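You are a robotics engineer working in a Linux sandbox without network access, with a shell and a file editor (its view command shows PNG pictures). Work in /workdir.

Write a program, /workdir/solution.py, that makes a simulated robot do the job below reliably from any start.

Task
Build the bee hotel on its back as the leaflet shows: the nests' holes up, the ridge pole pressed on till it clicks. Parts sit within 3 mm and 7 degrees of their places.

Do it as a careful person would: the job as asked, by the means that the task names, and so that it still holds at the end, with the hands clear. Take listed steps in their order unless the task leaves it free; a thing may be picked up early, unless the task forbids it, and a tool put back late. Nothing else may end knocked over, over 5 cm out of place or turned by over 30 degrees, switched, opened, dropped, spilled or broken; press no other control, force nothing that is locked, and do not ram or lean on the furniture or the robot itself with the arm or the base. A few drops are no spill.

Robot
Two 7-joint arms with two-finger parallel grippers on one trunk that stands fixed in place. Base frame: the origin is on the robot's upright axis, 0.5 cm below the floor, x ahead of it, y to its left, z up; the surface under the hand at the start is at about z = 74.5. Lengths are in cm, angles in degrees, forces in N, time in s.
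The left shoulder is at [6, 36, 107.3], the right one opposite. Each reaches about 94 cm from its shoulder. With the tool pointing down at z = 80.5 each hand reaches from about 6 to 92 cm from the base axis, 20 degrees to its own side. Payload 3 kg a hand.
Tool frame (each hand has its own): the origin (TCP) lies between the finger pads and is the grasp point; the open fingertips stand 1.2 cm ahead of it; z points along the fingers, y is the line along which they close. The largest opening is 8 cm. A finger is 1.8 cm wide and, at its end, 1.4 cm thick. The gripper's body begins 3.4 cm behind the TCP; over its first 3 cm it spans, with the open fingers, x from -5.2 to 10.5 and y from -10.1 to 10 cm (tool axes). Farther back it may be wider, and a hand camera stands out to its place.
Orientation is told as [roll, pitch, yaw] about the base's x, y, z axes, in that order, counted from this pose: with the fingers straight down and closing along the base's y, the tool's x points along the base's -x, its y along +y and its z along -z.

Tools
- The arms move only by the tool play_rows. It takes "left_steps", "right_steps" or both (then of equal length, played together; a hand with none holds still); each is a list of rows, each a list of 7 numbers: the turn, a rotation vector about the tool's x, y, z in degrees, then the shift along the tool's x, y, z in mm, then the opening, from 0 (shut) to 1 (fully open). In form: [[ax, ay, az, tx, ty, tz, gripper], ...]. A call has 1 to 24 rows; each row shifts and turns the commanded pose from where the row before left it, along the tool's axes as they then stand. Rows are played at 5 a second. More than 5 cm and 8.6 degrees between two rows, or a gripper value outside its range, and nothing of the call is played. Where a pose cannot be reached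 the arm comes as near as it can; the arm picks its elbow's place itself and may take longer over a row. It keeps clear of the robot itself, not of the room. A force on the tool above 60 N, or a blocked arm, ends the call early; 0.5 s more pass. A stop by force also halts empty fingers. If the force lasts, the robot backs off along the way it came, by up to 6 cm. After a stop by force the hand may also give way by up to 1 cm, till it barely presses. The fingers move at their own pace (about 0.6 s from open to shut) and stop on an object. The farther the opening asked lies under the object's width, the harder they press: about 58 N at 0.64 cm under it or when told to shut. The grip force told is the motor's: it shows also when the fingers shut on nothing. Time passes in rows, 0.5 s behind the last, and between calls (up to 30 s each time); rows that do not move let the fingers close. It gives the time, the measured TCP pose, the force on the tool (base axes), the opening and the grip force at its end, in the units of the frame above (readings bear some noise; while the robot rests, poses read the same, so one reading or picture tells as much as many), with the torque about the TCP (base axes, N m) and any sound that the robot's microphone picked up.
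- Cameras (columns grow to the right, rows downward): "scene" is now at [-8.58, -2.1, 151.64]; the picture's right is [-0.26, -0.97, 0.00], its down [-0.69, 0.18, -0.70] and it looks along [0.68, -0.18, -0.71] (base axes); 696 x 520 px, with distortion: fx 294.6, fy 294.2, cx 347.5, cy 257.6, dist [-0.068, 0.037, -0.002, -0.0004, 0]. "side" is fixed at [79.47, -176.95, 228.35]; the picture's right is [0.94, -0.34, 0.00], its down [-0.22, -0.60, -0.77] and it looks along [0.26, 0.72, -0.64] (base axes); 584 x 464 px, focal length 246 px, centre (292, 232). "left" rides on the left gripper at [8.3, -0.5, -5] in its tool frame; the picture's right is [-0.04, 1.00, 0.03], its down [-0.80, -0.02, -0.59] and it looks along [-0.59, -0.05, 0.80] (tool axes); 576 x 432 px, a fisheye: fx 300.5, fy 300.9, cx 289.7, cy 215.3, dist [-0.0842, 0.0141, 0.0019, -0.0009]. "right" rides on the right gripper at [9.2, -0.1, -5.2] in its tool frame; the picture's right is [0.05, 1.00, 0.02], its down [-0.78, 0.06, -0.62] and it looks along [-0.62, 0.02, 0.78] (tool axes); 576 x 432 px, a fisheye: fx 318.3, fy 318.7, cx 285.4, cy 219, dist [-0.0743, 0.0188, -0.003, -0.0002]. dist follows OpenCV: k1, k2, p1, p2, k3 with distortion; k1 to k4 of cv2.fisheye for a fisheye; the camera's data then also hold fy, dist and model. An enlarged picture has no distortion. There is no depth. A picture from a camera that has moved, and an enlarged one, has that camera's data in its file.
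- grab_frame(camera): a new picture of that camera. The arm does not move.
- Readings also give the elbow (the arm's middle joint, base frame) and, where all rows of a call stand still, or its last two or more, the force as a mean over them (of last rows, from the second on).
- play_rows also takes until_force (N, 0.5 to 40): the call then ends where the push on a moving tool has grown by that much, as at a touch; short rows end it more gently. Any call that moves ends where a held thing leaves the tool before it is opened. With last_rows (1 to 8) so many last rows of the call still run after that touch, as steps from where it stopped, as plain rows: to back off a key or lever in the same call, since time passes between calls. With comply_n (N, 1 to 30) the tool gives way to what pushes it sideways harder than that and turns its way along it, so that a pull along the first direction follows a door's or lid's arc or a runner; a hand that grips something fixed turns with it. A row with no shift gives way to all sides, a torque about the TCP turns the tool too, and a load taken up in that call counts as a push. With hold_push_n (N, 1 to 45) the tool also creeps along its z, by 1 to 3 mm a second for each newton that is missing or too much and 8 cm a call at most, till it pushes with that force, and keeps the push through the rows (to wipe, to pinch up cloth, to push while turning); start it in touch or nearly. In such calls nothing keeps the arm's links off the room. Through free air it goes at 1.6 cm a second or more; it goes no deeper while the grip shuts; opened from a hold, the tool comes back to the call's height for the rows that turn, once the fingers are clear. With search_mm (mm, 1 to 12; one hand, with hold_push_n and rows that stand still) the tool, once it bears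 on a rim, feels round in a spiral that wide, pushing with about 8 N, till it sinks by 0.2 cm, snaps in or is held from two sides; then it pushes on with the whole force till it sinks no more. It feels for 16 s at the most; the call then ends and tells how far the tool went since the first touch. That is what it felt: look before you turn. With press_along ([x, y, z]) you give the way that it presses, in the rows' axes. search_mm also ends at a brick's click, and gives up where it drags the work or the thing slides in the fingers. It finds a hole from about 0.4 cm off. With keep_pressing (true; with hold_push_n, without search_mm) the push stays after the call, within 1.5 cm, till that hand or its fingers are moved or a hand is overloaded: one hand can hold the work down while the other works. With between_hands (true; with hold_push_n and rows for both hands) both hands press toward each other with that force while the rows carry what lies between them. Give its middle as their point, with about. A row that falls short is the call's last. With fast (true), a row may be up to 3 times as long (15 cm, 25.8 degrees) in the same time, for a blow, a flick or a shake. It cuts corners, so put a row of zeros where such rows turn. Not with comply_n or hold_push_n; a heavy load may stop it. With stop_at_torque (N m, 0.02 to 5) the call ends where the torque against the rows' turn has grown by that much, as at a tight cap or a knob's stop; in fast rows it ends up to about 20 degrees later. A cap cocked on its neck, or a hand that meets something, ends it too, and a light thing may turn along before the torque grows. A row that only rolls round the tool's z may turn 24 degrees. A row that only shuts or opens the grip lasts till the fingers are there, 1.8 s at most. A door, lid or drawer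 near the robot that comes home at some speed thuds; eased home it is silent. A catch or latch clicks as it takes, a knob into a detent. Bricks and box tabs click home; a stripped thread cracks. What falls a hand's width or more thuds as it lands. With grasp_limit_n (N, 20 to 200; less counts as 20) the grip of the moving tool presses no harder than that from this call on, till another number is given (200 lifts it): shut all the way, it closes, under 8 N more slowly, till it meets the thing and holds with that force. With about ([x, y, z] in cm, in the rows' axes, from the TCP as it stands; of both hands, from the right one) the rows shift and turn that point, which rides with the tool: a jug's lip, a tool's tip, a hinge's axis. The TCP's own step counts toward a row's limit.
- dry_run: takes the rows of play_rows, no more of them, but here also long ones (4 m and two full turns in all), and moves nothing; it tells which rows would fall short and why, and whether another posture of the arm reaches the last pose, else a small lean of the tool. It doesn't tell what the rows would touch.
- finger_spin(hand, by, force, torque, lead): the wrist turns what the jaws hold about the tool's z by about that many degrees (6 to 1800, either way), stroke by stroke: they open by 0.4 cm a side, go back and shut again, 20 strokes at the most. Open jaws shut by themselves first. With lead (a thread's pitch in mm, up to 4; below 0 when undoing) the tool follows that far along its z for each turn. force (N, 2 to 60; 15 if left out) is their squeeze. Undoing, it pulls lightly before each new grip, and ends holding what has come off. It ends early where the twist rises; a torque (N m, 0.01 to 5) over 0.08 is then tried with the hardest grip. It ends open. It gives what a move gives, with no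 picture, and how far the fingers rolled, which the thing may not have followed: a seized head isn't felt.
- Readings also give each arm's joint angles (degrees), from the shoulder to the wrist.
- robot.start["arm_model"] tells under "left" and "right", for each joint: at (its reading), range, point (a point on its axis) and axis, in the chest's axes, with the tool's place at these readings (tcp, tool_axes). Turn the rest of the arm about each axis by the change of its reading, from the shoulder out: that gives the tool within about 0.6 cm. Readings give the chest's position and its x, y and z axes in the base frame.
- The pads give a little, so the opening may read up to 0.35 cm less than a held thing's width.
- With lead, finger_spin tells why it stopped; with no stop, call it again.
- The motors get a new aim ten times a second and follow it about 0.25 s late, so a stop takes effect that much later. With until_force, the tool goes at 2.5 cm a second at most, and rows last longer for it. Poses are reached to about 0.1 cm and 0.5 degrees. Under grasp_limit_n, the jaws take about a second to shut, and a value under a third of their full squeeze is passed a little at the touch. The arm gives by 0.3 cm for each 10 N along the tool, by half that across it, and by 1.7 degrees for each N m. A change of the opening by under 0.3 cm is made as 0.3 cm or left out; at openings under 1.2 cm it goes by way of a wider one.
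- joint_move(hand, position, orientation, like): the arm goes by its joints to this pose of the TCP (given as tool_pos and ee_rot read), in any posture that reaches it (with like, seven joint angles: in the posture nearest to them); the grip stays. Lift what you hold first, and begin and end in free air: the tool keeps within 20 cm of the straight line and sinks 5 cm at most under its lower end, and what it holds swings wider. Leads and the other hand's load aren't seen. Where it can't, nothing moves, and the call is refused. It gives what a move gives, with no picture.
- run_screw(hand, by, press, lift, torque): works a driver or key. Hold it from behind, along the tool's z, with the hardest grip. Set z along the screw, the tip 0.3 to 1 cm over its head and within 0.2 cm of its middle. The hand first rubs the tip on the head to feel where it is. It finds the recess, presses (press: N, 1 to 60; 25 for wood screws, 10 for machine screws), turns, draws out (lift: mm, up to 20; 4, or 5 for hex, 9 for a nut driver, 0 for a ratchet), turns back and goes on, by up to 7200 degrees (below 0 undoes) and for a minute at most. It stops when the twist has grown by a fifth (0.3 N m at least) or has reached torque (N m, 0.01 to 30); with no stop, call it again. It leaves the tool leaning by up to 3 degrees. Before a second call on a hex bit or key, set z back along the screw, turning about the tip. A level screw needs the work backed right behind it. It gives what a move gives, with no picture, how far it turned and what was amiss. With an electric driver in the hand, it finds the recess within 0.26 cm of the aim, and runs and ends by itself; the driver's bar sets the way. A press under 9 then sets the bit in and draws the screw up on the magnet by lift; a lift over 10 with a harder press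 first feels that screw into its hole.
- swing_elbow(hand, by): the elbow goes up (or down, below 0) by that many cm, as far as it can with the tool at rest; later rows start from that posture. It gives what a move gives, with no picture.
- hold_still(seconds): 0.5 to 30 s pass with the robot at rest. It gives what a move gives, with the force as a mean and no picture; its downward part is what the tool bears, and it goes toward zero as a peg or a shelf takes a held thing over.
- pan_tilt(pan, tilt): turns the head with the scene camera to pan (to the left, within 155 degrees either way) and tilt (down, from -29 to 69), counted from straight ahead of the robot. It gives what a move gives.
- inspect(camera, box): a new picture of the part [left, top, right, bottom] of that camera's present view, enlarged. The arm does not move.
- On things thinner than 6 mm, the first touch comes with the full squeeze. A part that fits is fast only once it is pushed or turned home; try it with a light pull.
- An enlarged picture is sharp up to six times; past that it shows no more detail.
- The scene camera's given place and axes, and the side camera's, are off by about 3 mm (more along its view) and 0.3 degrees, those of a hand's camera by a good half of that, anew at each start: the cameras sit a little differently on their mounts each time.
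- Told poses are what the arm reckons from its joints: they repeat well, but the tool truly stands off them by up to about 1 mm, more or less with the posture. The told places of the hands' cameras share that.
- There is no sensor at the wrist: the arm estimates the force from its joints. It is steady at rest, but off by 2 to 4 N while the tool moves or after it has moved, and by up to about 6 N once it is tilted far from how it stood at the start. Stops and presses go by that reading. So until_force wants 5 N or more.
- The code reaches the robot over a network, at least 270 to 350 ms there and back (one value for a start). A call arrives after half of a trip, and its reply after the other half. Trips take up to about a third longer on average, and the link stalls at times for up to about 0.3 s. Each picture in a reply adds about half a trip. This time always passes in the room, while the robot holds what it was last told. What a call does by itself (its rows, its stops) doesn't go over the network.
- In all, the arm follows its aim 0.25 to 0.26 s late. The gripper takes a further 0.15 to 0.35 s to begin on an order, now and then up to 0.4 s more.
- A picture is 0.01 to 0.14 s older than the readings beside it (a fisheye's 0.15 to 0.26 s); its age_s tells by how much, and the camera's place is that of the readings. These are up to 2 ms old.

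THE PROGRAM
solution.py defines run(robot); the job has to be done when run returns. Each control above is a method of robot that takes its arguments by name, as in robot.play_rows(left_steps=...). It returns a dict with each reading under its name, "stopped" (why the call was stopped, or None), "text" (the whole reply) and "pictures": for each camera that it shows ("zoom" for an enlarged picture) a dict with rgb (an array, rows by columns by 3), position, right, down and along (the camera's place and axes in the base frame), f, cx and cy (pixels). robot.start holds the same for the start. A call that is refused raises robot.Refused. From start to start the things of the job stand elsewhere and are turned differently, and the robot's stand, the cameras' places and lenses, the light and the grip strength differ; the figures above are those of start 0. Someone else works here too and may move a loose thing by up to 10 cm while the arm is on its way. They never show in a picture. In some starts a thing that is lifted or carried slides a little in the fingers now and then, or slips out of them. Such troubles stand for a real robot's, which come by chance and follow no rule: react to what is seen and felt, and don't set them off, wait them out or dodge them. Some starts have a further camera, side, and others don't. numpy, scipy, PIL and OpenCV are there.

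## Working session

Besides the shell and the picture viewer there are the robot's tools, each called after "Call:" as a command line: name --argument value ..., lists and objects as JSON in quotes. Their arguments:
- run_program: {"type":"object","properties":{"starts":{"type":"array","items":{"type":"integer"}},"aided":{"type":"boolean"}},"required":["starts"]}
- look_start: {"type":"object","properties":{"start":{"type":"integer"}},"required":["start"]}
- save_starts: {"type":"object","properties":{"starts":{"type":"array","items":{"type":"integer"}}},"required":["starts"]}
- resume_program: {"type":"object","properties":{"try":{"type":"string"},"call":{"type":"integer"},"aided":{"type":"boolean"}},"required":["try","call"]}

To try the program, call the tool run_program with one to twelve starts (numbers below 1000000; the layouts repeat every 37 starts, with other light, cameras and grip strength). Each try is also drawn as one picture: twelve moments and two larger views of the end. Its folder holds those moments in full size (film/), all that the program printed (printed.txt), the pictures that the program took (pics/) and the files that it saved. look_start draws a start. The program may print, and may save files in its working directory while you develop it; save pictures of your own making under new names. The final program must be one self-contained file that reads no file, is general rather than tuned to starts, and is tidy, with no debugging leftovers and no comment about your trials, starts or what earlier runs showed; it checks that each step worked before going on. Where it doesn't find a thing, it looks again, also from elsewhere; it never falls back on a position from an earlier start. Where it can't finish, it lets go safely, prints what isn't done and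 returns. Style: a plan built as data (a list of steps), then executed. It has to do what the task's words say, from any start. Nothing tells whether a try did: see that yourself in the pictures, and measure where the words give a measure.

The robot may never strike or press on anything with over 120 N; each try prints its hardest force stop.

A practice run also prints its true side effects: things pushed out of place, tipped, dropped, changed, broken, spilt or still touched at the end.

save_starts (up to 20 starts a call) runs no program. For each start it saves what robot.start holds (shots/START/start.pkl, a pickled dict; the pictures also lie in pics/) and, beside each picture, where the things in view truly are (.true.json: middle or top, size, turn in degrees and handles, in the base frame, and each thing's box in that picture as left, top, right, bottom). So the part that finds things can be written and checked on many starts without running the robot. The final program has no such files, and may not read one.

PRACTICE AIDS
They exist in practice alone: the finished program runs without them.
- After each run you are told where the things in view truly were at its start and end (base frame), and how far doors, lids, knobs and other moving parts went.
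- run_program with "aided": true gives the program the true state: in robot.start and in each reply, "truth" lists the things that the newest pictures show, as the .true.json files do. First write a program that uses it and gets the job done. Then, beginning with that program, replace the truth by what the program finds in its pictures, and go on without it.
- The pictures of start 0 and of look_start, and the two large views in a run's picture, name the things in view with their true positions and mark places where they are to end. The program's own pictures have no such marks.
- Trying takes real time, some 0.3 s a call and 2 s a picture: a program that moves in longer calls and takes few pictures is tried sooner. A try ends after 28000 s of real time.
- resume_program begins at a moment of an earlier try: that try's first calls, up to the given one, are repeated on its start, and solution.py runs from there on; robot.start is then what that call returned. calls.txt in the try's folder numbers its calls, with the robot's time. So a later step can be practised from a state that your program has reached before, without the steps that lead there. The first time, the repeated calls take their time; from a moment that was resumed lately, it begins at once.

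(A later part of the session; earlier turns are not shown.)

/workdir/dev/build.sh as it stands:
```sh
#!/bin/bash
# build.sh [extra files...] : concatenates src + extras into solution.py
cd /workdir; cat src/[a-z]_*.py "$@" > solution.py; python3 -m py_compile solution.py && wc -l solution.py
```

Call:
resume_program --try "014_start115" --call 232

```text
start 115: the program ran to its end; ended at 752 s after 105 calls; force stops 0; side effects: none; picture: runs/016_start115/film.png
truly, at the start (base frame, cm): bee hotel shell middle [64.5, 10.7, 77.7], turned -84.0 degrees; slotted divider middle [51.7, 28.6, 77.8], turned 114.0 degrees; slotted divider middle [55.3, 30.2, 77.8], turned 114.0 degrees; slotted divider middle [59.5, 30.6, 77.8], turned 114.0 degrees; slotted divider middle [62.6, 33.4, 77.8], turned 114.0 degrees; drilled log middle [64.3, -25.3, 78.0], turned 108.0 degrees; cane bundle middle [60.8, -5.3, 78.0], turned -173.0 degrees; drilled log middle [55.9, -31.6, 78.0], turned -44.0 degrees; cane bundle middle [82.1, -8.4, 78.0], turned 66.0 degrees; slotted nest block middle [74.8, -23.9, 78.0], turned 113.0 degrees; cane bundle middle [47.8, 0.6, 78.0], turned 52.0 degrees; drilled log middle [72.1, -17.3, 78.0], turned 134.0 degrees; cane bundle middle [51.6, -16.0, 78.0], turned -139.0 degrees; drilled log middle [79.3, 6.9, 78.0], turned -118.0 degrees; gable block middle [74.7, 36.7, 77.0], turned -78.0 degrees; roof board middle [45.0, 42.1, 79.3], turned 104.0 degrees
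truly, at the end (base frame, cm): bee hotel shell middle [64.7, 10.7, 77.7], turned -84.0 degrees; slotted divider middle [58.9, 10.1, 78.4], turned 96.0 degrees; slotted divider middle [63.6, 10.6, 78.4], turned 96.0 degrees; slotted divider middle [61.0, 12.7, 78.4], turned -174.0 degrees; slotted divider middle [61.6, 8.0, 78.4], turned -174.0 degrees; drilled log middle [56.2, 14.5, 79.4], turned 154.0 degrees; cane bundle middle [60.7, 15.1, 79.4], turned -86.0 degrees; drilled log middle [57.1, 5.2, 79.4], turned 34.0 degrees; cane bundle middle [65.9, 10.9, 79.4], turned 48.0 degrees; slotted nest block middle [61.4, 10.4, 79.4], turned 96.0 degrees; cane bundle middle [56.6, 9.9, 79.4], turned 98.0 degrees; drilled log middle [65.4, 15.6, 79.4], turned 36.0 degrees; cane bundle middle [61.7, 5.7, 79.4], turned -83.0 degrees; drilled log middle [66.5, 6.3, 79.4], turned 10.0 degrees; gable block middle [74.7, 36.7, 77.0], turned -78.0 degrees; roof board middle [45.0, 42.1, 79.3], turned 104.0 degrees
The bee hotel is built.
```

```bash
cd /workdir; grep -c "!!" runs/016_start115/log.txt; grep "refit drilled" runs/016_start115/log.txt | cut -c1-120 | head -5; dev/build.sh dev/hooks.py
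```

```text
2
[   7| 525]   refit drilled log v2 [-0.11 -0.11 -0.03] [ 0.  0. -2.] [0.74 1.   1.  ] 148
[  22| 540]   refit drilled log v3 [-0.08 -0.02 -0.03] [ 0.1 -0.2 -0. ] [0.76 0.96 1.  ] 148
[  27| 544]   refit drilled log v4 [-0.01  0.02 -0.  ] [ 0.1 -0.1 -0.2] [0.71 0.9  1.  ] 148
[  43| 559]   refit drilled log v5 [ 0.08 -0.01 -0.03] [ 0.   0.1 -0.1] [0.66 0.99 0.66] 124
[ 106| 630]   refit drilled log v17 [-0.08  0.1  -0.03] [0.  0.  0.3] [0.95 1.   1.  ] 148
1923 solution.py
```

Call:
run_program --starts '[148,150,151,153,155,158]'

```text
start 148: the program ran to its end; ended at 493 s after 162 calls; force stops 0; side effects: none; picture: runs/017_start148/film.png
truly, at the start (base frame, cm): bee hotel shell middle [64.6, -27.9, 77.4], turned 100.0 degrees; slotted divider middle [50.2, 2.4, 77.5], turned 69.0 degrees; slotted divider middle [54.0, 1.0, 77.5], turned 69.0 degrees; slotted divider middle [57.8, -0.5, 77.5], turned 69.0 degrees; slotted divider middle [61.5, -1.9, 77.5], turned 69.0 degrees; drilled log middle [44.5, -64.5, 77.7], turned -57.0 degrees; cane bundle middle [48.8, -13.3, 77.7], turned -7.0 degrees; drilled log middle [44.6, -28.7, 77.7], turned -12.0 degrees; cane bundle middle [73.8, -49.2, 77.7], turned -16.0 degrees; slotted nest block middle [46.7, -46.2, 77.7], turned -14.0 degrees; cane bundle middle [51.3, -36.5, 77.7], turned -16.0 degrees; drilled log middle [58.3, -43.3, 77.7], turned -16.0 degrees; cane bundle middle [55.5, -56.2, 77.7], turned 17.0 degrees; drilled log middle [64.0, -54.0, 77.7], turned -37.0 degrees; gable block middle [80.1, 11.7, 76.7], turned 29.0 degrees; roof board middle [60.9, 16.7, 79.1], turned -119.0 degrees
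truly, at the end (base frame, cm): bee hotel shell middle [63.7, -26.6, 77.4], turned 97.0 degrees; slotted divider middle [74.0, 1.0, 76.7], turned 29.0 degrees; slotted divider middle [64.8, -26.4, 78.1], turned 97.0 degrees; slotted divider middle [57.8, -0.5, 77.5], turned 69.0 degrees; slotted divider middle [61.5, -1.9, 77.5], turned 69.0 degrees; drilled log middle [44.5, -64.5, 77.7], turned -57.0 degrees; cane bundle middle [48.8, -13.3, 77.7], turned -7.0 degrees; drilled log middle [44.6, -28.7, 77.7], turned -12.0 degrees; cane bundle middle [73.8, -49.2, 77.7], turned -16.0 degrees; slotted nest block middle [46.7, -46.2, 77.7], turned -14.0 degrees; cane bundle middle [51.3, -36.5, 77.7], turned -16.0 degrees; drilled log middle [58.3, -43.3, 77.7], turned -16.0 degrees; cane bundle middle [55.5, -56.2, 77.7], turned 17.0 degrees; drilled log middle [64.0, -54.0, 77.7], turned -37.0 degrees; gable block middle [80.1, 11.7, 76.7], turned 29.0 degrees; roof board middle [60.9, 16.7, 79.1], turned -119.0 degrees
Stopped, as the white divider slid in the fingers. Not built in: white divider, green divider, green divider, nest block, cane bundle, cane bundle, cane bundle, cane bundle, drilled log, drilled log, drilled log, drilled log, gable block, roof board, roof board, ridge pole.

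start 150: the program ran to its end; ended at 1214 s after 548 calls; force stops 0; side effects: none; picture: runs/017_start150/film.png
truly, at the start (base frame, cm): bee hotel shell middle [69.4, -1.3, 76.2], turned 173.0 degrees; slotted divider middle [60.2, 20.7, 76.3], turned -92.0 degrees; slotted divider middle [64.1, 20.5, 76.3], turned -92.0 degrees; slotted divider middle [56.2, 20.8, 76.3], turned 88.0 degrees; slotted divider middle [68.1, 20.3, 76.3], turned 88.0 degrees; drilled log middle [78.6, -36.6, 76.5], turned 82.0 degrees; cane bundle middle [89.0, -19.6, 76.5], turned -178.0 degrees; drilled log middle [57.1, -26.4, 76.5], turned -152.0 degrees; cane bundle middle [58.9, -49.9, 76.5], turned 71.0 degrees; slotted nest block middle [52.4, -35.2, 76.5], turned 13.0 degrees; cane bundle middle [73.1, -16.2, 76.5], turned -175.0 degrees; drilled log middle [70.0, -23.8, 76.5], turned 162.0 degrees; cane bundle middle [50.0, -26.0, 76.5], turned 84.0 degrees; drilled log middle [51.3, -4.6, 76.5], turned 22.0 degrees; gable block middle [87.1, 30.8, 75.6], turned -64.0 degrees; roof board middle [59.0, 40.4, 77.9], turned 89.0 degrees
truly, at the end (base frame, cm): bee hotel shell middle [61.9, -1.5, 76.2], turned 174.0 degrees; slotted divider middle [62.5, 4.3, 76.9], turned -6.0 degrees; slotted divider middle [62.0, -0.4, 76.9], turned -6.0 degrees; slotted divider middle [64.6, 1.7, 76.9], turned 84.0 degrees; slotted divider middle [59.8, 2.2, 76.9], turned 84.0 degrees; drilled log middle [66.5, -3.2, 77.9], turned 25.0 degrees; cane bundle middle [67.1, 1.3, 77.9], turned -35.0 degrees; drilled log middle [57.0, -2.4, 77.9], turned 112.0 degrees; cane bundle middle [62.7, 6.6, 77.9], turned -112.0 degrees; slotted nest block middle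 [62.1, 2.0, 77.9], turned -6.0 degrees; cane bundle middle [57.4, 2.6, 77.9], turned -172.0 degrees; drilled log middle [58.1, 7.1, 77.9], turned -65.0 degrees; cane bundle middle [61.8, -2.7, 77.9], turned -21.0 degrees; drilled log middle [67.4, 6.1, 77.9], turned -92.0 degrees; gable block middle [61.1, -8.2, 76.9], turned 174.0 degrees; roof board middle [66.9, -8.9, 78.5], turned 24.0 degrees
The bee hotel is built.

start 151: the program ran to its end; ended at 1160 s after 498 calls; force stops 0; side effects: none; picture: runs/017_start151/film.png
truly, at the start (base frame, cm): bee hotel shell middle [78.1, -9.4, 77.6], turned 180.0 degrees; slotted divider middle [61.7, 15.1, 77.7], turned 82.0 degrees; slotted divider middle [57.5, 15.6, 77.7], turned 82.0 degrees; slotted divider middle [53.3, 16.2, 77.7], turned 82.0 degrees; slotted divider middle [65.8, 14.5, 77.7], turned 82.0 degrees; drilled log middle [60.7, -17.5, 77.9], turned -1.0 degrees; cane bundle middle [63.1, -30.0, 77.9], turned 145.0 degrees; drilled log middle [53.2, -17.6, 77.9], turned -82.0 degrees; cane bundle middle [57.2, -35.0, 77.9], turned -127.0 degrees; slotted nest block middle [66.0, -39.6, 77.9], turned -42.0 degrees; cane bundle middle [86.3, -28.5, 77.9], turned -115.0 degrees; drilled log middle [57.4, -44.8, 77.9], turned -8.0 degrees; cane bundle middle [72.6, -26.1, 77.9], turned 49.0 degrees; drilled log middle [77.5, -47.0, 77.9], turned 78.0 degrees; gable block middle [78.4, 34.3, 76.8], turned 108.0 degrees; roof board middle [64.9, 35.0, 79.3], turned 101.0 degrees
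truly, at the end (base frame, cm): bee hotel shell middle [59.7, -6.2, 77.6], turned 108.0 degrees; slotted divider middle [60.8, -5.9, 78.3], turned 108.0 degrees; slotted divider middle [65.6, -4.3, 78.3], turned 108.0 degrees; slotted divider middle [64.0, -7.5, 78.3], turned 18.0 degrees; slotted divider middle [62.4, -2.7, 78.3], turned 18.0 degrees; drilled log middle [66.5, 1.3, 79.4], turned -128.0 degrees; cane bundle middle [58.5, -6.6, 79.4], turned 3.0 degrees; drilled log middle [69.5, -8.3, 79.4], turned -9.0 degrees; cane bundle middle [64.8, -9.9, 79.4], turned -71.0 degrees; slotted nest block middle [63.3, -5.1, 79.4], turned 108.0 degrees; cane bundle middle [68.0, -3.6, 79.4], turned 33.0 degrees; drilled log middle [57.0, -1.9, 79.4], turned 52.0 degrees; cane bundle middle [61.5, -0.3, 79.4], turned 108.0 degrees; drilled log middle [60.1, -11.5, 79.4], turned 164.0 degrees; gable block middle [53.1, -8.4, 78.3], turned 108.0 degrees; roof board middle [51.0, -2.6, 79.9], turned 78.0 degrees
The bee hotel is built.

start 153: the program ran to its end; ended at 1861 s after 834 calls; force stops 0; side effects: bh ridge on the floor; picture: runs/017_start153/film.png
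truly, at the start (base frame, cm): bee hotel shell middle [67.9, 3.4, 76.9], turned -101.0 degrees; slotted divider middle [67.4, 22.7, 77.0], turned 93.0 degrees; slotted divider middle [59.6, 22.2, 77.0], turned 93.0 degrees; slotted divider middle [63.5, 22.5, 77.0], turned 93.0 degrees; slotted divider middle [55.6, 22.0, 77.0], turned 93.0 degrees; drilled log middle [60.8, -14.7, 77.2], turned 93.0 degrees; cane bundle middle [75.7, -13.3, 77.2], turned 9.0 degrees; drilled log middle [48.3, -16.6, 77.2], turned -70.0 degrees; cane bundle middle [85.7, -27.4, 77.2], turned 95.0 degrees; slotted nest block middle [59.0, -23.0, 77.2], turned 64.0 degrees; cane bundle middle [59.9, -39.8, 77.2], turned -70.0 degrees; drilled log middle [55.7, -33.0, 77.2], turned 94.0 degrees; cane bundle middle [58.4, -47.6, 77.2], turned -95.0 degrees; drilled log middle [88.5, -37.9, 77.2], turned 45.0 degrees; gable block middle [76.1, 40.2, 76.2], turned -8.0 degrees; roof board middle [52.7, 37.7, 78.5], turned 88.0 degrees
truly, at the end (base frame, cm): bee hotel shell middle [61.9, 3.3, 76.9], turned -102.0 degrees; slotted divider middle [56.3, 4.5, 77.5], turned 78.0 degrees; slotted divider middle [60.8, 3.5, 77.5], turned 78.0 degrees; slotted divider middle [59.0, 6.3, 77.5], turned 168.0 degrees; slotted divider middle [58.1, 1.7, 77.5], turned 168.0 degrees; drilled log middle [55.0, 9.6, 78.5], turned 55.0 degrees; cane bundle middle [57.6, -0.7, 78.5], turned -76.0 degrees; drilled log middle [52.9, 0.5, 78.5], turned 170.0 degrees; cane bundle middle [63.3, 2.9, 78.5], turned -132.0 degrees; slotted nest block middle [58.6, 3.9, 78.5], turned -102.0 degrees; cane bundle middle [59.5, 8.6, 78.5], turned -146.0 degrees; drilled log middle [62.3, -1.5, 78.5], turned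 108.0 degrees; cane bundle middle [53.8, 4.9, 78.5], turned 169.0 degrees; drilled log middle [64.0, 7.6, 78.5], turned 79.0 degrees; gable block middle [58.0, 37.4, 76.2], turned 55.0 degrees; roof board middle [48.7, 37.4, 78.5], turned 81.0 degrees
Stopped, as the gable block is not where it should be. Not built in: gable block, roof board, roof board, ridge pole.

start 155: the program ran to its end; ended at 660 s after 284 calls; force stops 0; side effects: none; picture: runs/017_start155/film.png
truly, at the start (base frame, cm): bee hotel shell middle [68.1, -12.1, 76.1], turned -92.0 degrees; slotted divider middle [65.1, 27.6, 76.2], turned -172.0 degrees; slotted divider middle [64.5, 31.6, 76.2], turned 8.0 degrees; slotted divider middle [63.9, 35.5, 76.2], turned -172.0 degrees; slotted divider middle [65.6, 23.7, 76.2], turned 8.0 degrees; drilled log middle [60.7, -42.9, 76.4], turned -36.0 degrees; cane bundle middle [82.9, -43.5, 76.4], turned -123.0 degrees; drilled log middle [58.5, -31.0, 76.4], turned -44.0 degrees; cane bundle middle [70.1, -31.9, 76.4], turned 72.0 degrees; slotted nest block middle [55.5, -36.0, 76.4], turned -10.0 degrees; cane bundle middle [67.0, -52.8, 76.4], turned 69.0 degrees; drilled log middle [82.7, -29.1, 76.4], turned -153.0 degrees; cane bundle middle [71.4, -37.9, 76.4], turned -98.0 degrees; drilled log middle [55.4, -54.6, 76.4], turned -113.0 degrees; gable block middle [79.7, 11.7, 75.4], turned 74.0 degrees; roof board middle [65.5, 9.3, 77.8], turned -162.0 degrees
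truly, at the end (base frame, cm): bee hotel shell middle [61.8, -8.5, 76.1], turned -62.0 degrees; slotted divider middle [60.9, -9.1, 76.8], turned 118.0 degrees; slotted divider middle [64.5, 31.5, 76.2], turned 8.0 degrees; slotted divider middle [64.0, 35.4, 76.2], turned -172.0 degrees; slotted divider middle [65.6, 23.6, 76.2], turned 8.0 degrees; drilled log middle [60.7, -42.9, 76.4], turned -36.0 degrees; cane bundle middle [82.9, -43.5, 76.4], turned -123.0 degrees; drilled log middle [58.5, -31.0, 76.4], turned -44.0 degrees; cane bundle middle [70.1, -31.9, 76.4], turned 72.0 degrees; slotted nest block middle [55.5, -36.0, 76.4], turned -10.0 degrees; cane bundle middle [67.0, -52.8, 76.4], turned 69.0 degrees; drilled log middle [82.7, -29.1, 76.4], turned -153.0 degrees; cane bundle middle [71.4, -37.9, 76.4], turned -98.0 degrees; drilled log middle [55.4, -54.6, 76.4], turned -113.0 degrees; gable block middle [79.7, 11.7, 75.4], turned 74.0 degrees; roof board middle [65.5, 9.3, 77.8], turned -162.0 degrees
Stopped, as the white divider is not where it should be. Not built in: white divider, green divider, green divider, nest block, cane bundle, cane bundle, cane bundle, cane bundle, drilled log, drilled log, drilled log, drilled log, gable block, roof board, roof board, ridge pole.

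start 158: the program ran to its end; ended at 787 s after 359 calls; force stops 0; side effects: bh gable is still touched; picture: runs/017_start158/film.png
truly, at the start (base frame, cm): bee hotel shell middle [71.7, -14.1, 77.4], turned -8.0 degrees; slotted divider middle [74.7, 11.4, 77.5], turned 85.0 degrees; slotted divider middle [70.7, 11.8, 77.5], turned 85.0 degrees; slotted divider middle [66.6, 12.2, 77.5], turned 85.0 degrees; slotted divider middle [62.6, 12.6, 77.5], turned 85.0 degrees; drilled log middle [66.1, -32.1, 77.7], turned 166.0 degrees; cane bundle middle [83.7, -42.5, 77.7], turned -135.0 degrees; drilled log middle [51.1, -37.0, 77.7], turned -133.0 degrees; cane bundle middle [42.8, -39.2, 77.7], turned 170.0 degrees; slotted nest block middle [48.9, -8.6, 77.7], turned 174.0 degrees; cane bundle middle [57.5, -47.6, 77.7], turned 84.0 degrees; drilled log middle [47.8, -17.1, 77.7], turned -141.0 degrees; cane bundle middle [67.7, -56.1, 77.7], turned 134.0 degrees; drilled log middle [52.1, -30.0, 77.7], turned -33.0 degrees; gable block middle [90.8, 17.5, 76.7], turned 47.0 degrees; roof board middle [64.9, 28.7, 79.1], turned 104.0 degrees
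truly, at the end (base frame, cm): bee hotel shell middle [62.1, -8.0, 77.4], turned -8.0 degrees; slotted divider middle [61.3, -13.9, 78.1], turned 172.0 degrees; slotted divider middle [61.9, -9.2, 78.1], turned 172.0 degrees; slotted divider middle [59.2, -11.2, 78.1], turned 82.0 degrees; slotted divider middle [64.0, -11.9, 78.1], turned 82.0 degrees; drilled log middle [67.0, -7.5, 79.1], turned 109.0 degrees; cane bundle middle [56.9, -11.0, 79.1], turned -140.0 degrees; drilled log middle [57.5, -6.1, 79.1], turned -132.0 degrees; cane bundle middle [66.4, -12.2, 79.1], turned 112.0 degrees; slotted nest block middle [61.7, -11.6, 79.1], turned 172.0 degrees; cane bundle middle [62.2, -6.8, 79.1], turned 51.0 degrees; drilled log middle [56.1, -15.7, 79.1], turned 179.0 degrees; cane bundle middle [61.0, -16.4, 79.1], turned 118.0 degrees; drilled log middle [65.9, -17.0, 79.1], turned -42.0 degrees; gable block middle [51.9, 49.3, 91.0], turned 173.0 degrees; roof board middle [64.9, 28.7, 79.1], turned 104.0 degrees
Stopped, as the left arm fell short. Not built in: gable block, roof board, roof board, ridge pole.
The hands may not be clear: the left arm fell short.
```

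```bash
cd /workdir && wc -l src/*.py && cat dev/lg.sh && for r in 148 153 155 158; do echo "=== $r"; dev/lg.sh 017_start$r 6 4 220; done
```

```text
  100 src/a_geometry.py
  343 src/b_models.py
  237 src/c_vision.py
  199 src/d_arm.py
  171 src/e_bench.py
   64 src/f_routes.py
  298 src/g_planner.py
  162 src/h_scout.py
  279 src/i_builder.py
 1853 total
#!/bin/bash
# lg.sh RUN [context lines] [max events]: setbacks of a try with the lines before
grep -v "settled" /workdir/runs/$1/log.txt | grep -B${2:-4} -m${3:-3} "^\[[ 0-9|]*\] !! \|CRASH" | sed 's/the force on the tool changed by as much as was asked.*/TOUCH/; s/until_force/uf/' | cut -c1-${4:-190}
=== 148
[ 340| 206]   refit shell v33 [-0.03  0.02  0.08] [-0.  -0.  -0.1] [0.81 1.   0.81] 407
[ 346| 210]     play r 7 {'uf': 6} (70.46 -26.89 83.94|yaw 100.0 tilt 0.8) F [-0.8  0.7 -0.8] open 0.55 TOUCH 
[ 360| 217]     play r 5 {'hold_push_n': 9, 'search_mm': 3} (70.50 -27.42 81.59|yaw 100.3 tilt 8.8) F [ 1.4  1.8 -0.5] open 0.55 it sank and bears again, or is held from two sides {'the right tool went since the first to
[ 362| 219]     play r 8 {'uf': 12} (70.61 -27.39 81.60|yaw 100.3 tilt 8.8) F [0.1 0.7 0. ] open 0.55 TOUCH 
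[ 393| 236]     play r 5 {'hold_push_n': 15, 'search_mm': 2} (70.42 -27.54 81.57|yaw 101.8 tilt 8.7) F [4.  0.5 6.4] open 0.55  {'the right tool went since the first touch': [-0.16, -0.13, -0.02]}
[ 422| 253]     play r 5 {'hold_push_n': 30, 'search_mm': 2} (70.31 -27.45 81.60|yaw 101.1 tilt 8.9) F [-0.7 -4.4  7.5] open 0.55  {'the right tool went since the first touch': [-0.12, 0.09, 0.02]}
[ 422| 253] !! build v33 Setback the white divider stuck on its way down
[ 422| 253] !!! RECOVER Setback the white divider stuck on its way down
[ 425| 254]     play l 0  (34.05 58.06 112.99|yaw -0.3 tilt 0.1) F [ 0.3  0.4 -0.4] open 7.99  
[ 427| 256]     play r 0  (70.35 -27.42 81.61|yaw 101.1 tilt 8.9) F [-0.8 -3.5  7. ] open 0.55  
[ 430| 258] STEP [1] white divider
[ 430| 258]   hop [ 70.18 -26.87  86.69] ('seat', 'right', 'cost 0.7 short 0.00', 'pitch -9', '(0.00 -2.40 1.40|yaw 180.0 tilt 0.0)')
[ 443| 266]   refit white divider v34 [-0.34 -0.07 -0.41] [-0.7 -8.1 -0.3] [0.82 0.68 0.66] 97
[ 443| 266] !! build v34 Setback the white divider slid in the fingers
--
[ 465| 283]   refit shell v36 [-0.03 -0.01  0.09] [-0. -0. -0.] [0.81 0.98 0.83] 366
[ 470| 287]     play r 7 {'uf': 6} (70.23 -27.19 83.78|yaw 99.7 tilt 8.0) F [ 0.9 -0.8  0.3] open 0.55 TOUCH 
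[ 477| 292]     play r 5 {'hold_push_n': 9, 'search_mm': 3} (70.27 -27.61 82.11|yaw 99.8 tilt 0.9) F [ 0.7  0.9 -0.6] open 0.55 it sank and bears again, or is held from two sides {'the right tool went since the first tou
[ 479| 293]     play r 11 {'uf': 12} (70.33 -27.63 82.04|yaw 99.7 tilt 1.4) F [-0.1  0.  -0.9] open 0.55 TOUCH 
[ 505| 310]     play r 5 {'hold_push_n': 15, 'search_mm': 2} (70.27 -27.79 81.64|yaw 100.0 tilt 2.7) F [-0.6 -1.3  7.2] open 0.55  {'the right tool went since the first touch': [-0.06, -0.14, -0.4]}
[ 532| 328]     play r 5 {'hold_push_n': 30, 'search_mm': 2} (70.12 -27.84 81.63|yaw 99.9 tilt 2.9) F [-0.1  2.9  5.8] open 0.55  {'the right tool went since the first touch': [-0.15, -0.06, 0.0]}
[ 532| 328] !! build v36 Setback the white divider stuck on its way down
--
[ 549| 339]   refit white divider v38 [0.09 0.02 0.03] [-0.  -0.   0.1] [0.78 0.74 0.67] 71
[ 549| 339]   refit shell v38 [-0.05  0.01  0.08] [-0.  -0.  -0.1] [0.84 1.   0.77] 399
[ 554| 344]     play r 8 {'uf': 6} (69.97 -27.24 83.13|yaw 98.4 tilt 7.6) F [-0.2  0.4  4. ] open 0.55  
[ 558| 346]     play r 14 {'uf': 12} (70.09 -27.40 81.78|yaw 98.1 tilt 7.8) F [0.4 1.9 2.1] open 0.55 TOUCH 
[ 588| 364]     play r 5 {'hold_push_n': 15, 'search_mm': 2} (70.08 -27.17 81.74|yaw 98.6 tilt 8.1) F [-1.1  0.8  7.1] open 0.55  {'the right tool went since the first touch': [0.08, 0.16, -0.07]}
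[ 621| 381]     play r 5 {'hold_push_n': 30, 'search_mm': 2} (69.99 -27.21 81.73|yaw 99.5 tilt 8.2) F [3.7 3.2 6.8] open 0.55  {'the right tool went since the first touch': [-0.09, -0.07, 0.0]}
[ 621| 381] !! build v38 Setback the white divider stuck on its way down
=== 153
[ 549| 390] STEP [5] cane bundle
[ 549| 390]   hop [ 75.76 -13.1   77.07] ('seat', 'right', 'cost 0.5 short 0.35', 'pitch -0', '(4.80 0.00 1.40|yaw 15.0 tilt 0.0)')
[ 554| 394]   refit cane bundle v54 [-0.14 -0.02  0.1 ] [-0.   0.   1.2] [0.86 0.86 1.  ] 190
[ 556| 398]     play r 11 {'uf': 8.0} (75.61 -13.12 79.79|yaw 143.7 tilt 0.1) F [ 0.6 -0.4  0.2] open 5.25  
[ 559| 400]     play r 0  (75.61 -13.12 79.80|yaw 143.7 tilt 0.1) F [ 0.5 -0.5  0.1] open 3.89  
[ 561| 402]   hop [ 75.62 -13.12  79.61] ('seat', 'right', 'cost 0.5 short 0.35', 'pitch -0', '(4.80 0.00 1.40|yaw 15.0 tilt 0.0)')
[ 563| 402] !! build v54 Lost the cane bundle slipped out of the fingers
--
[ 640| 479]   refit shell v67 [0.01 0.02 0.06] [-0. -0. -0.] [0.74 0.83 0.64] 311
[ 647| 487]     play r 7 {'uf': 6} (57.73 -0.62 84.97|yaw 47.9 tilt 0.6) F [1.2 0.8 0.4] open 3.77  
[ 651| 491]     play r 12 {'uf': 12} (57.74 -0.59 81.57|yaw 47.9 tilt 0.6) F [ 1.  -0.2  0.7] open 3.74  
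[ 651| 491]   let go at (4.74 0.07 1.65|yaw 15.1 tilt 0.2) F [ 1.  -0.2  0.7]
[ 652| 492]     play r 0  (57.75 -0.60 81.59|yaw 47.9 tilt 0.6) F [ 1.1 -0.2  0.9] open 4.44  
[ 656| 494]   refit shell v68 [-0.   -0.02  0.03] [-0.  0. -0.] [0.76 0.78 0.69] 368
[ 657| 494] !! refit v68 Lost the cane bundle is not where it should be
[ 657| 494] !!! RECOVER Lost the cane bundle is not where it should be
[ 659| 498]     play l 0  (34.10 58.02 112.97|yaw 0.0 tilt 0.1) F [-0.6 -1.3  0.2] open 7.99  
[ 660| 499]     play r 0  (57.74 -0.56 86.56|yaw 47.9 tilt 0.6) F [ 2.3 -0.3  0. ] open 4.44  
[ 698| 542] survey done; missing {}
[ 698| 542] STEP [5] cane bundle
[ 702| 548]   refit shell v79 [ 0.16 -0.09  0.04] [-0.   0.  -0.3] [0.75 0.82 0.73] 407
[ 704| 548] !! refit v79 Lost the cane bundle is not where it should be
--
[1050| 882] STEP [13] gable block
[1051| 882]   hop [76.   40.24 76.11] ('seat', 'left', 'cost 3.7 short 1.75', 'pitch 0', '(0.00 10.23 1.40|yaw 0.0 tilt 0.0)')
[1059| 893]   refit gable block v119 [-0.06  0.08  0.08] [ 0.   0.  -0.4] [0.91 1.   1.  ] 187
[1062| 898]     play l 12 {'uf': 8.0} (78.38 39.64 78.34|yaw -13.8 tilt 0.1) F [ 0.7 -0.2  1.1] open 4.85  
[1063| 900]     play l 0  (78.40 39.63 78.34|yaw -13.7 tilt 0.1) F [ 1.  -0.3  1.1] open 0.0 the held thing left the tool 
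[1064| 902]     play l 0  (78.40 39.63 78.35|yaw -13.7 tilt 0.1) F [ 0.9 -0.4  1.1] open 4.77  
[1064| 902] !! build v119 Lost the fingers missed the gable block
=== 155
[ 406| 234]     play l 0  (60.76 -9.03 78.25|yaw -61.8 tilt 0.6) F [-0.2  2.1 -0.3] open 1.23  
[ 409| 236]   refit shell v38 [ 0.11 -0.27 -0.02] [-0.   0.   0.8] [0.8  1.   0.86] 443
[ 409| 236]   refit white divider v38 [ 0.01 -0.    0.02] [ 0.   0.  -0.1] [0.9  0.8  0.57] 94
[ 409| 236]   proud 0.02
[ 409| 236] STEP [1] white divider
[ 409| 236]   hop [52.21 59.12 76.25] ('seat', 'left', 'cost 0.0 short 0.00', 'pitch -0', '(0.00 -2.40 1.40|yaw 180.0 tilt 0.0)')
[ 415| 242] !! refit v39 Lost the white divider is not where it should be
[ 415| 242] !!! RECOVER Lost the white divider is not where it should be
[ 417| 245]     play l 0  (52.05 59.13 82.73|yaw -2.4 tilt 0.1) F [0.4 1.8 0. ] open 2.02  
[ 420| 249]     play r 0  (34.28 -58.07 113.04|yaw 0.4 tilt 0.1) F [-0.3  0.5 -0.7] open 2.68  
[ 464| 286] survey done; missing {}
[ 464| 286] STEP [1] white divider
[ 464| 286]   hop [ 39.98 -44.5   76.17] ('seat', 'right', 'cost 0.0 short 0.00', 'pitch 0', '(0.00 -2.40 1.40|yaw 180.0 tilt 0.0)')
[ 474| 299] !! refit v50 Lost the white divider is not where it should be
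[ 474| 299] !!! RECOVER Lost the white divider is not where it should be
[ 475| 302]     play l 0  (33.98 57.93 113.07|yaw 0.0 tilt 0.0) F [-0.6 -1.   1.8] open 7.99  
[ 476| 303]     play r 0  (39.96 -44.45 82.66|yaw 87.3 tilt 0.2) F [-0.9  1.  -2.3] open 1.98  
[ 516| 346] survey done; missing {}
[ 516| 346] STEP [1] white divider
[ 516| 346]   hop [53.03 59.31 76.17] ('seat', 'left', 'cost 0.0 short 0.00', 'pitch 0', '(0.00 -2.40 1.40|yaw 180.0 tilt 0.0)')
[ 527| 362] !! refit v61 Lost the white divider is not where it should be
[ 527| 362] !!! RECOVER Lost the white divider is not where it should be
[ 528| 365]     play l 0  (53.05 59.28 82.62|yaw -2.8 tilt 0.1) F [-1.   0.9 -0.3] open 1.98  
[ 530| 369]     play r 0  (34.03 -57.95 113.04|yaw -0.1 tilt 0.1) F [ 0.6  0.6 -0.7] open 7.96  
[ 572| 405] survey done; missing {}
[ 572| 405] STEP [1] white divider
[ 572| 405]   hop [53.41 59.32 76.17] ('seat', 'left', 'cost 0.0 short 0.00', 'pitch -0', '(0.00 -2.40 1.40|yaw 180.0 tilt 0.0)')
[ 586| 421] !! refit v72 Lost the white divider is not where it should be
=== 158
[ 930| 715]   refit shell v87 [ 0.01 -0.01  0.08] [-0. -0. -0.] [0.71 0.83 0.19] 210
[ 930| 715]   refit drilled log v87 [ 0.05 -0.07 -0.02] [0.1 0.1 0.2] [0.62 0.99 0.62] 120
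[ 930| 715]   proud -0.02
[ 930| 715] STEP [13] gable block
[ 931| 715]   hop [90.71 17.56 76.71] ('table', 'left', 'cost 15.8 short 0.00', 'pitch 0', '(46.00 -32.00 74.39|yaw 40.0 tilt 0.0)')
[ 941| 729]   refit gable block v88 [ 0.13 -0.02 -0.02] [ 0.   0.  -0.3] [1.   1.   0.53] 135
[ 941| 729] !! build v88 Setback the fingers did not get round the gable block
--
[ 944| 736]     play r 0  (33.75 -57.90 113.01|yaw -0.3 tilt 0.1) F [ 0.4  0.6 -2.4] open 4.54  
[ 944| 736] STEP [13] gable block
[ 945| 736]   hop [90.84 17.54 76.69] ('table', 'left', 'cost 16.3 short 0.00', 'pitch 11', '(46.00 -32.00 74.39|yaw 40.0 tilt 0.0)')
[ 948| 738]   refit gable block v89 [-0.02  0.    0.01] [-0.  0. -0.] [1.   0.82 0.72] 139
[ 950| 743]     play l 11 {'uf': 8.0} (87.68 12.46 77.82|yaw -127.8 tilt 27.6) F [ 1.5  0.2 -0.2] open 4.46  
[ 952| 745]     play l 0  (87.68 12.48 77.79|yaw -127.8 tilt 27.6) F [ 1.7  0.4 -0.6] open 1.5  
[ 957| 747] !! refit v90 Lost the gable block is not where it should be
[ 957| 747] !!! RECOVER Lost the gable block is not where it should be
[ 960| 750]     play l 0  (87.74 12.41 80.24|yaw -127.8 tilt 27.6) F [ 1.8 -0.1 -1.2] open 1.52  
[ 963| 754]   give up
[ 967| 758] !! give_up v90 Setback the left arm fell short
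[ 967| 758] !!! RECOVER Setback the left arm fell short
[ 968| 759]     play l 0  (73.37 -2.94 90.31|yaw -105.4 tilt 18.1) F [ 2.  -0.4 -1.5] open 1.52  
[ 971| 762]     play r 0  (33.75 -57.90 113.01|yaw -0.3 tilt 0.1) F [-0.6  0.1 -0.6] open 4.54  
[ 971| 762] STEP [13] gable block
[ 971| 762]   hop [74.43  2.57 88.8 ] ('table', 'left', 'cost 9.0 short 0.00', 'pitch -0', '(46.00 -32.00 74.39|yaw 0.0 tilt 0.0)')
[ 973| 763]     play l 21  (73.10 -3.11 91.32|yaw -105.9 tilt 18.0) F [ 2.  -0.4 -0.5] open 1.52  {'left hand out of reach, approached as far as the arm can': 'row 2 (row 2: joint 1 at its end (1 is at the shoulder); sho
[ 973| 763] !! build v90 Setback the left arm fell short
```

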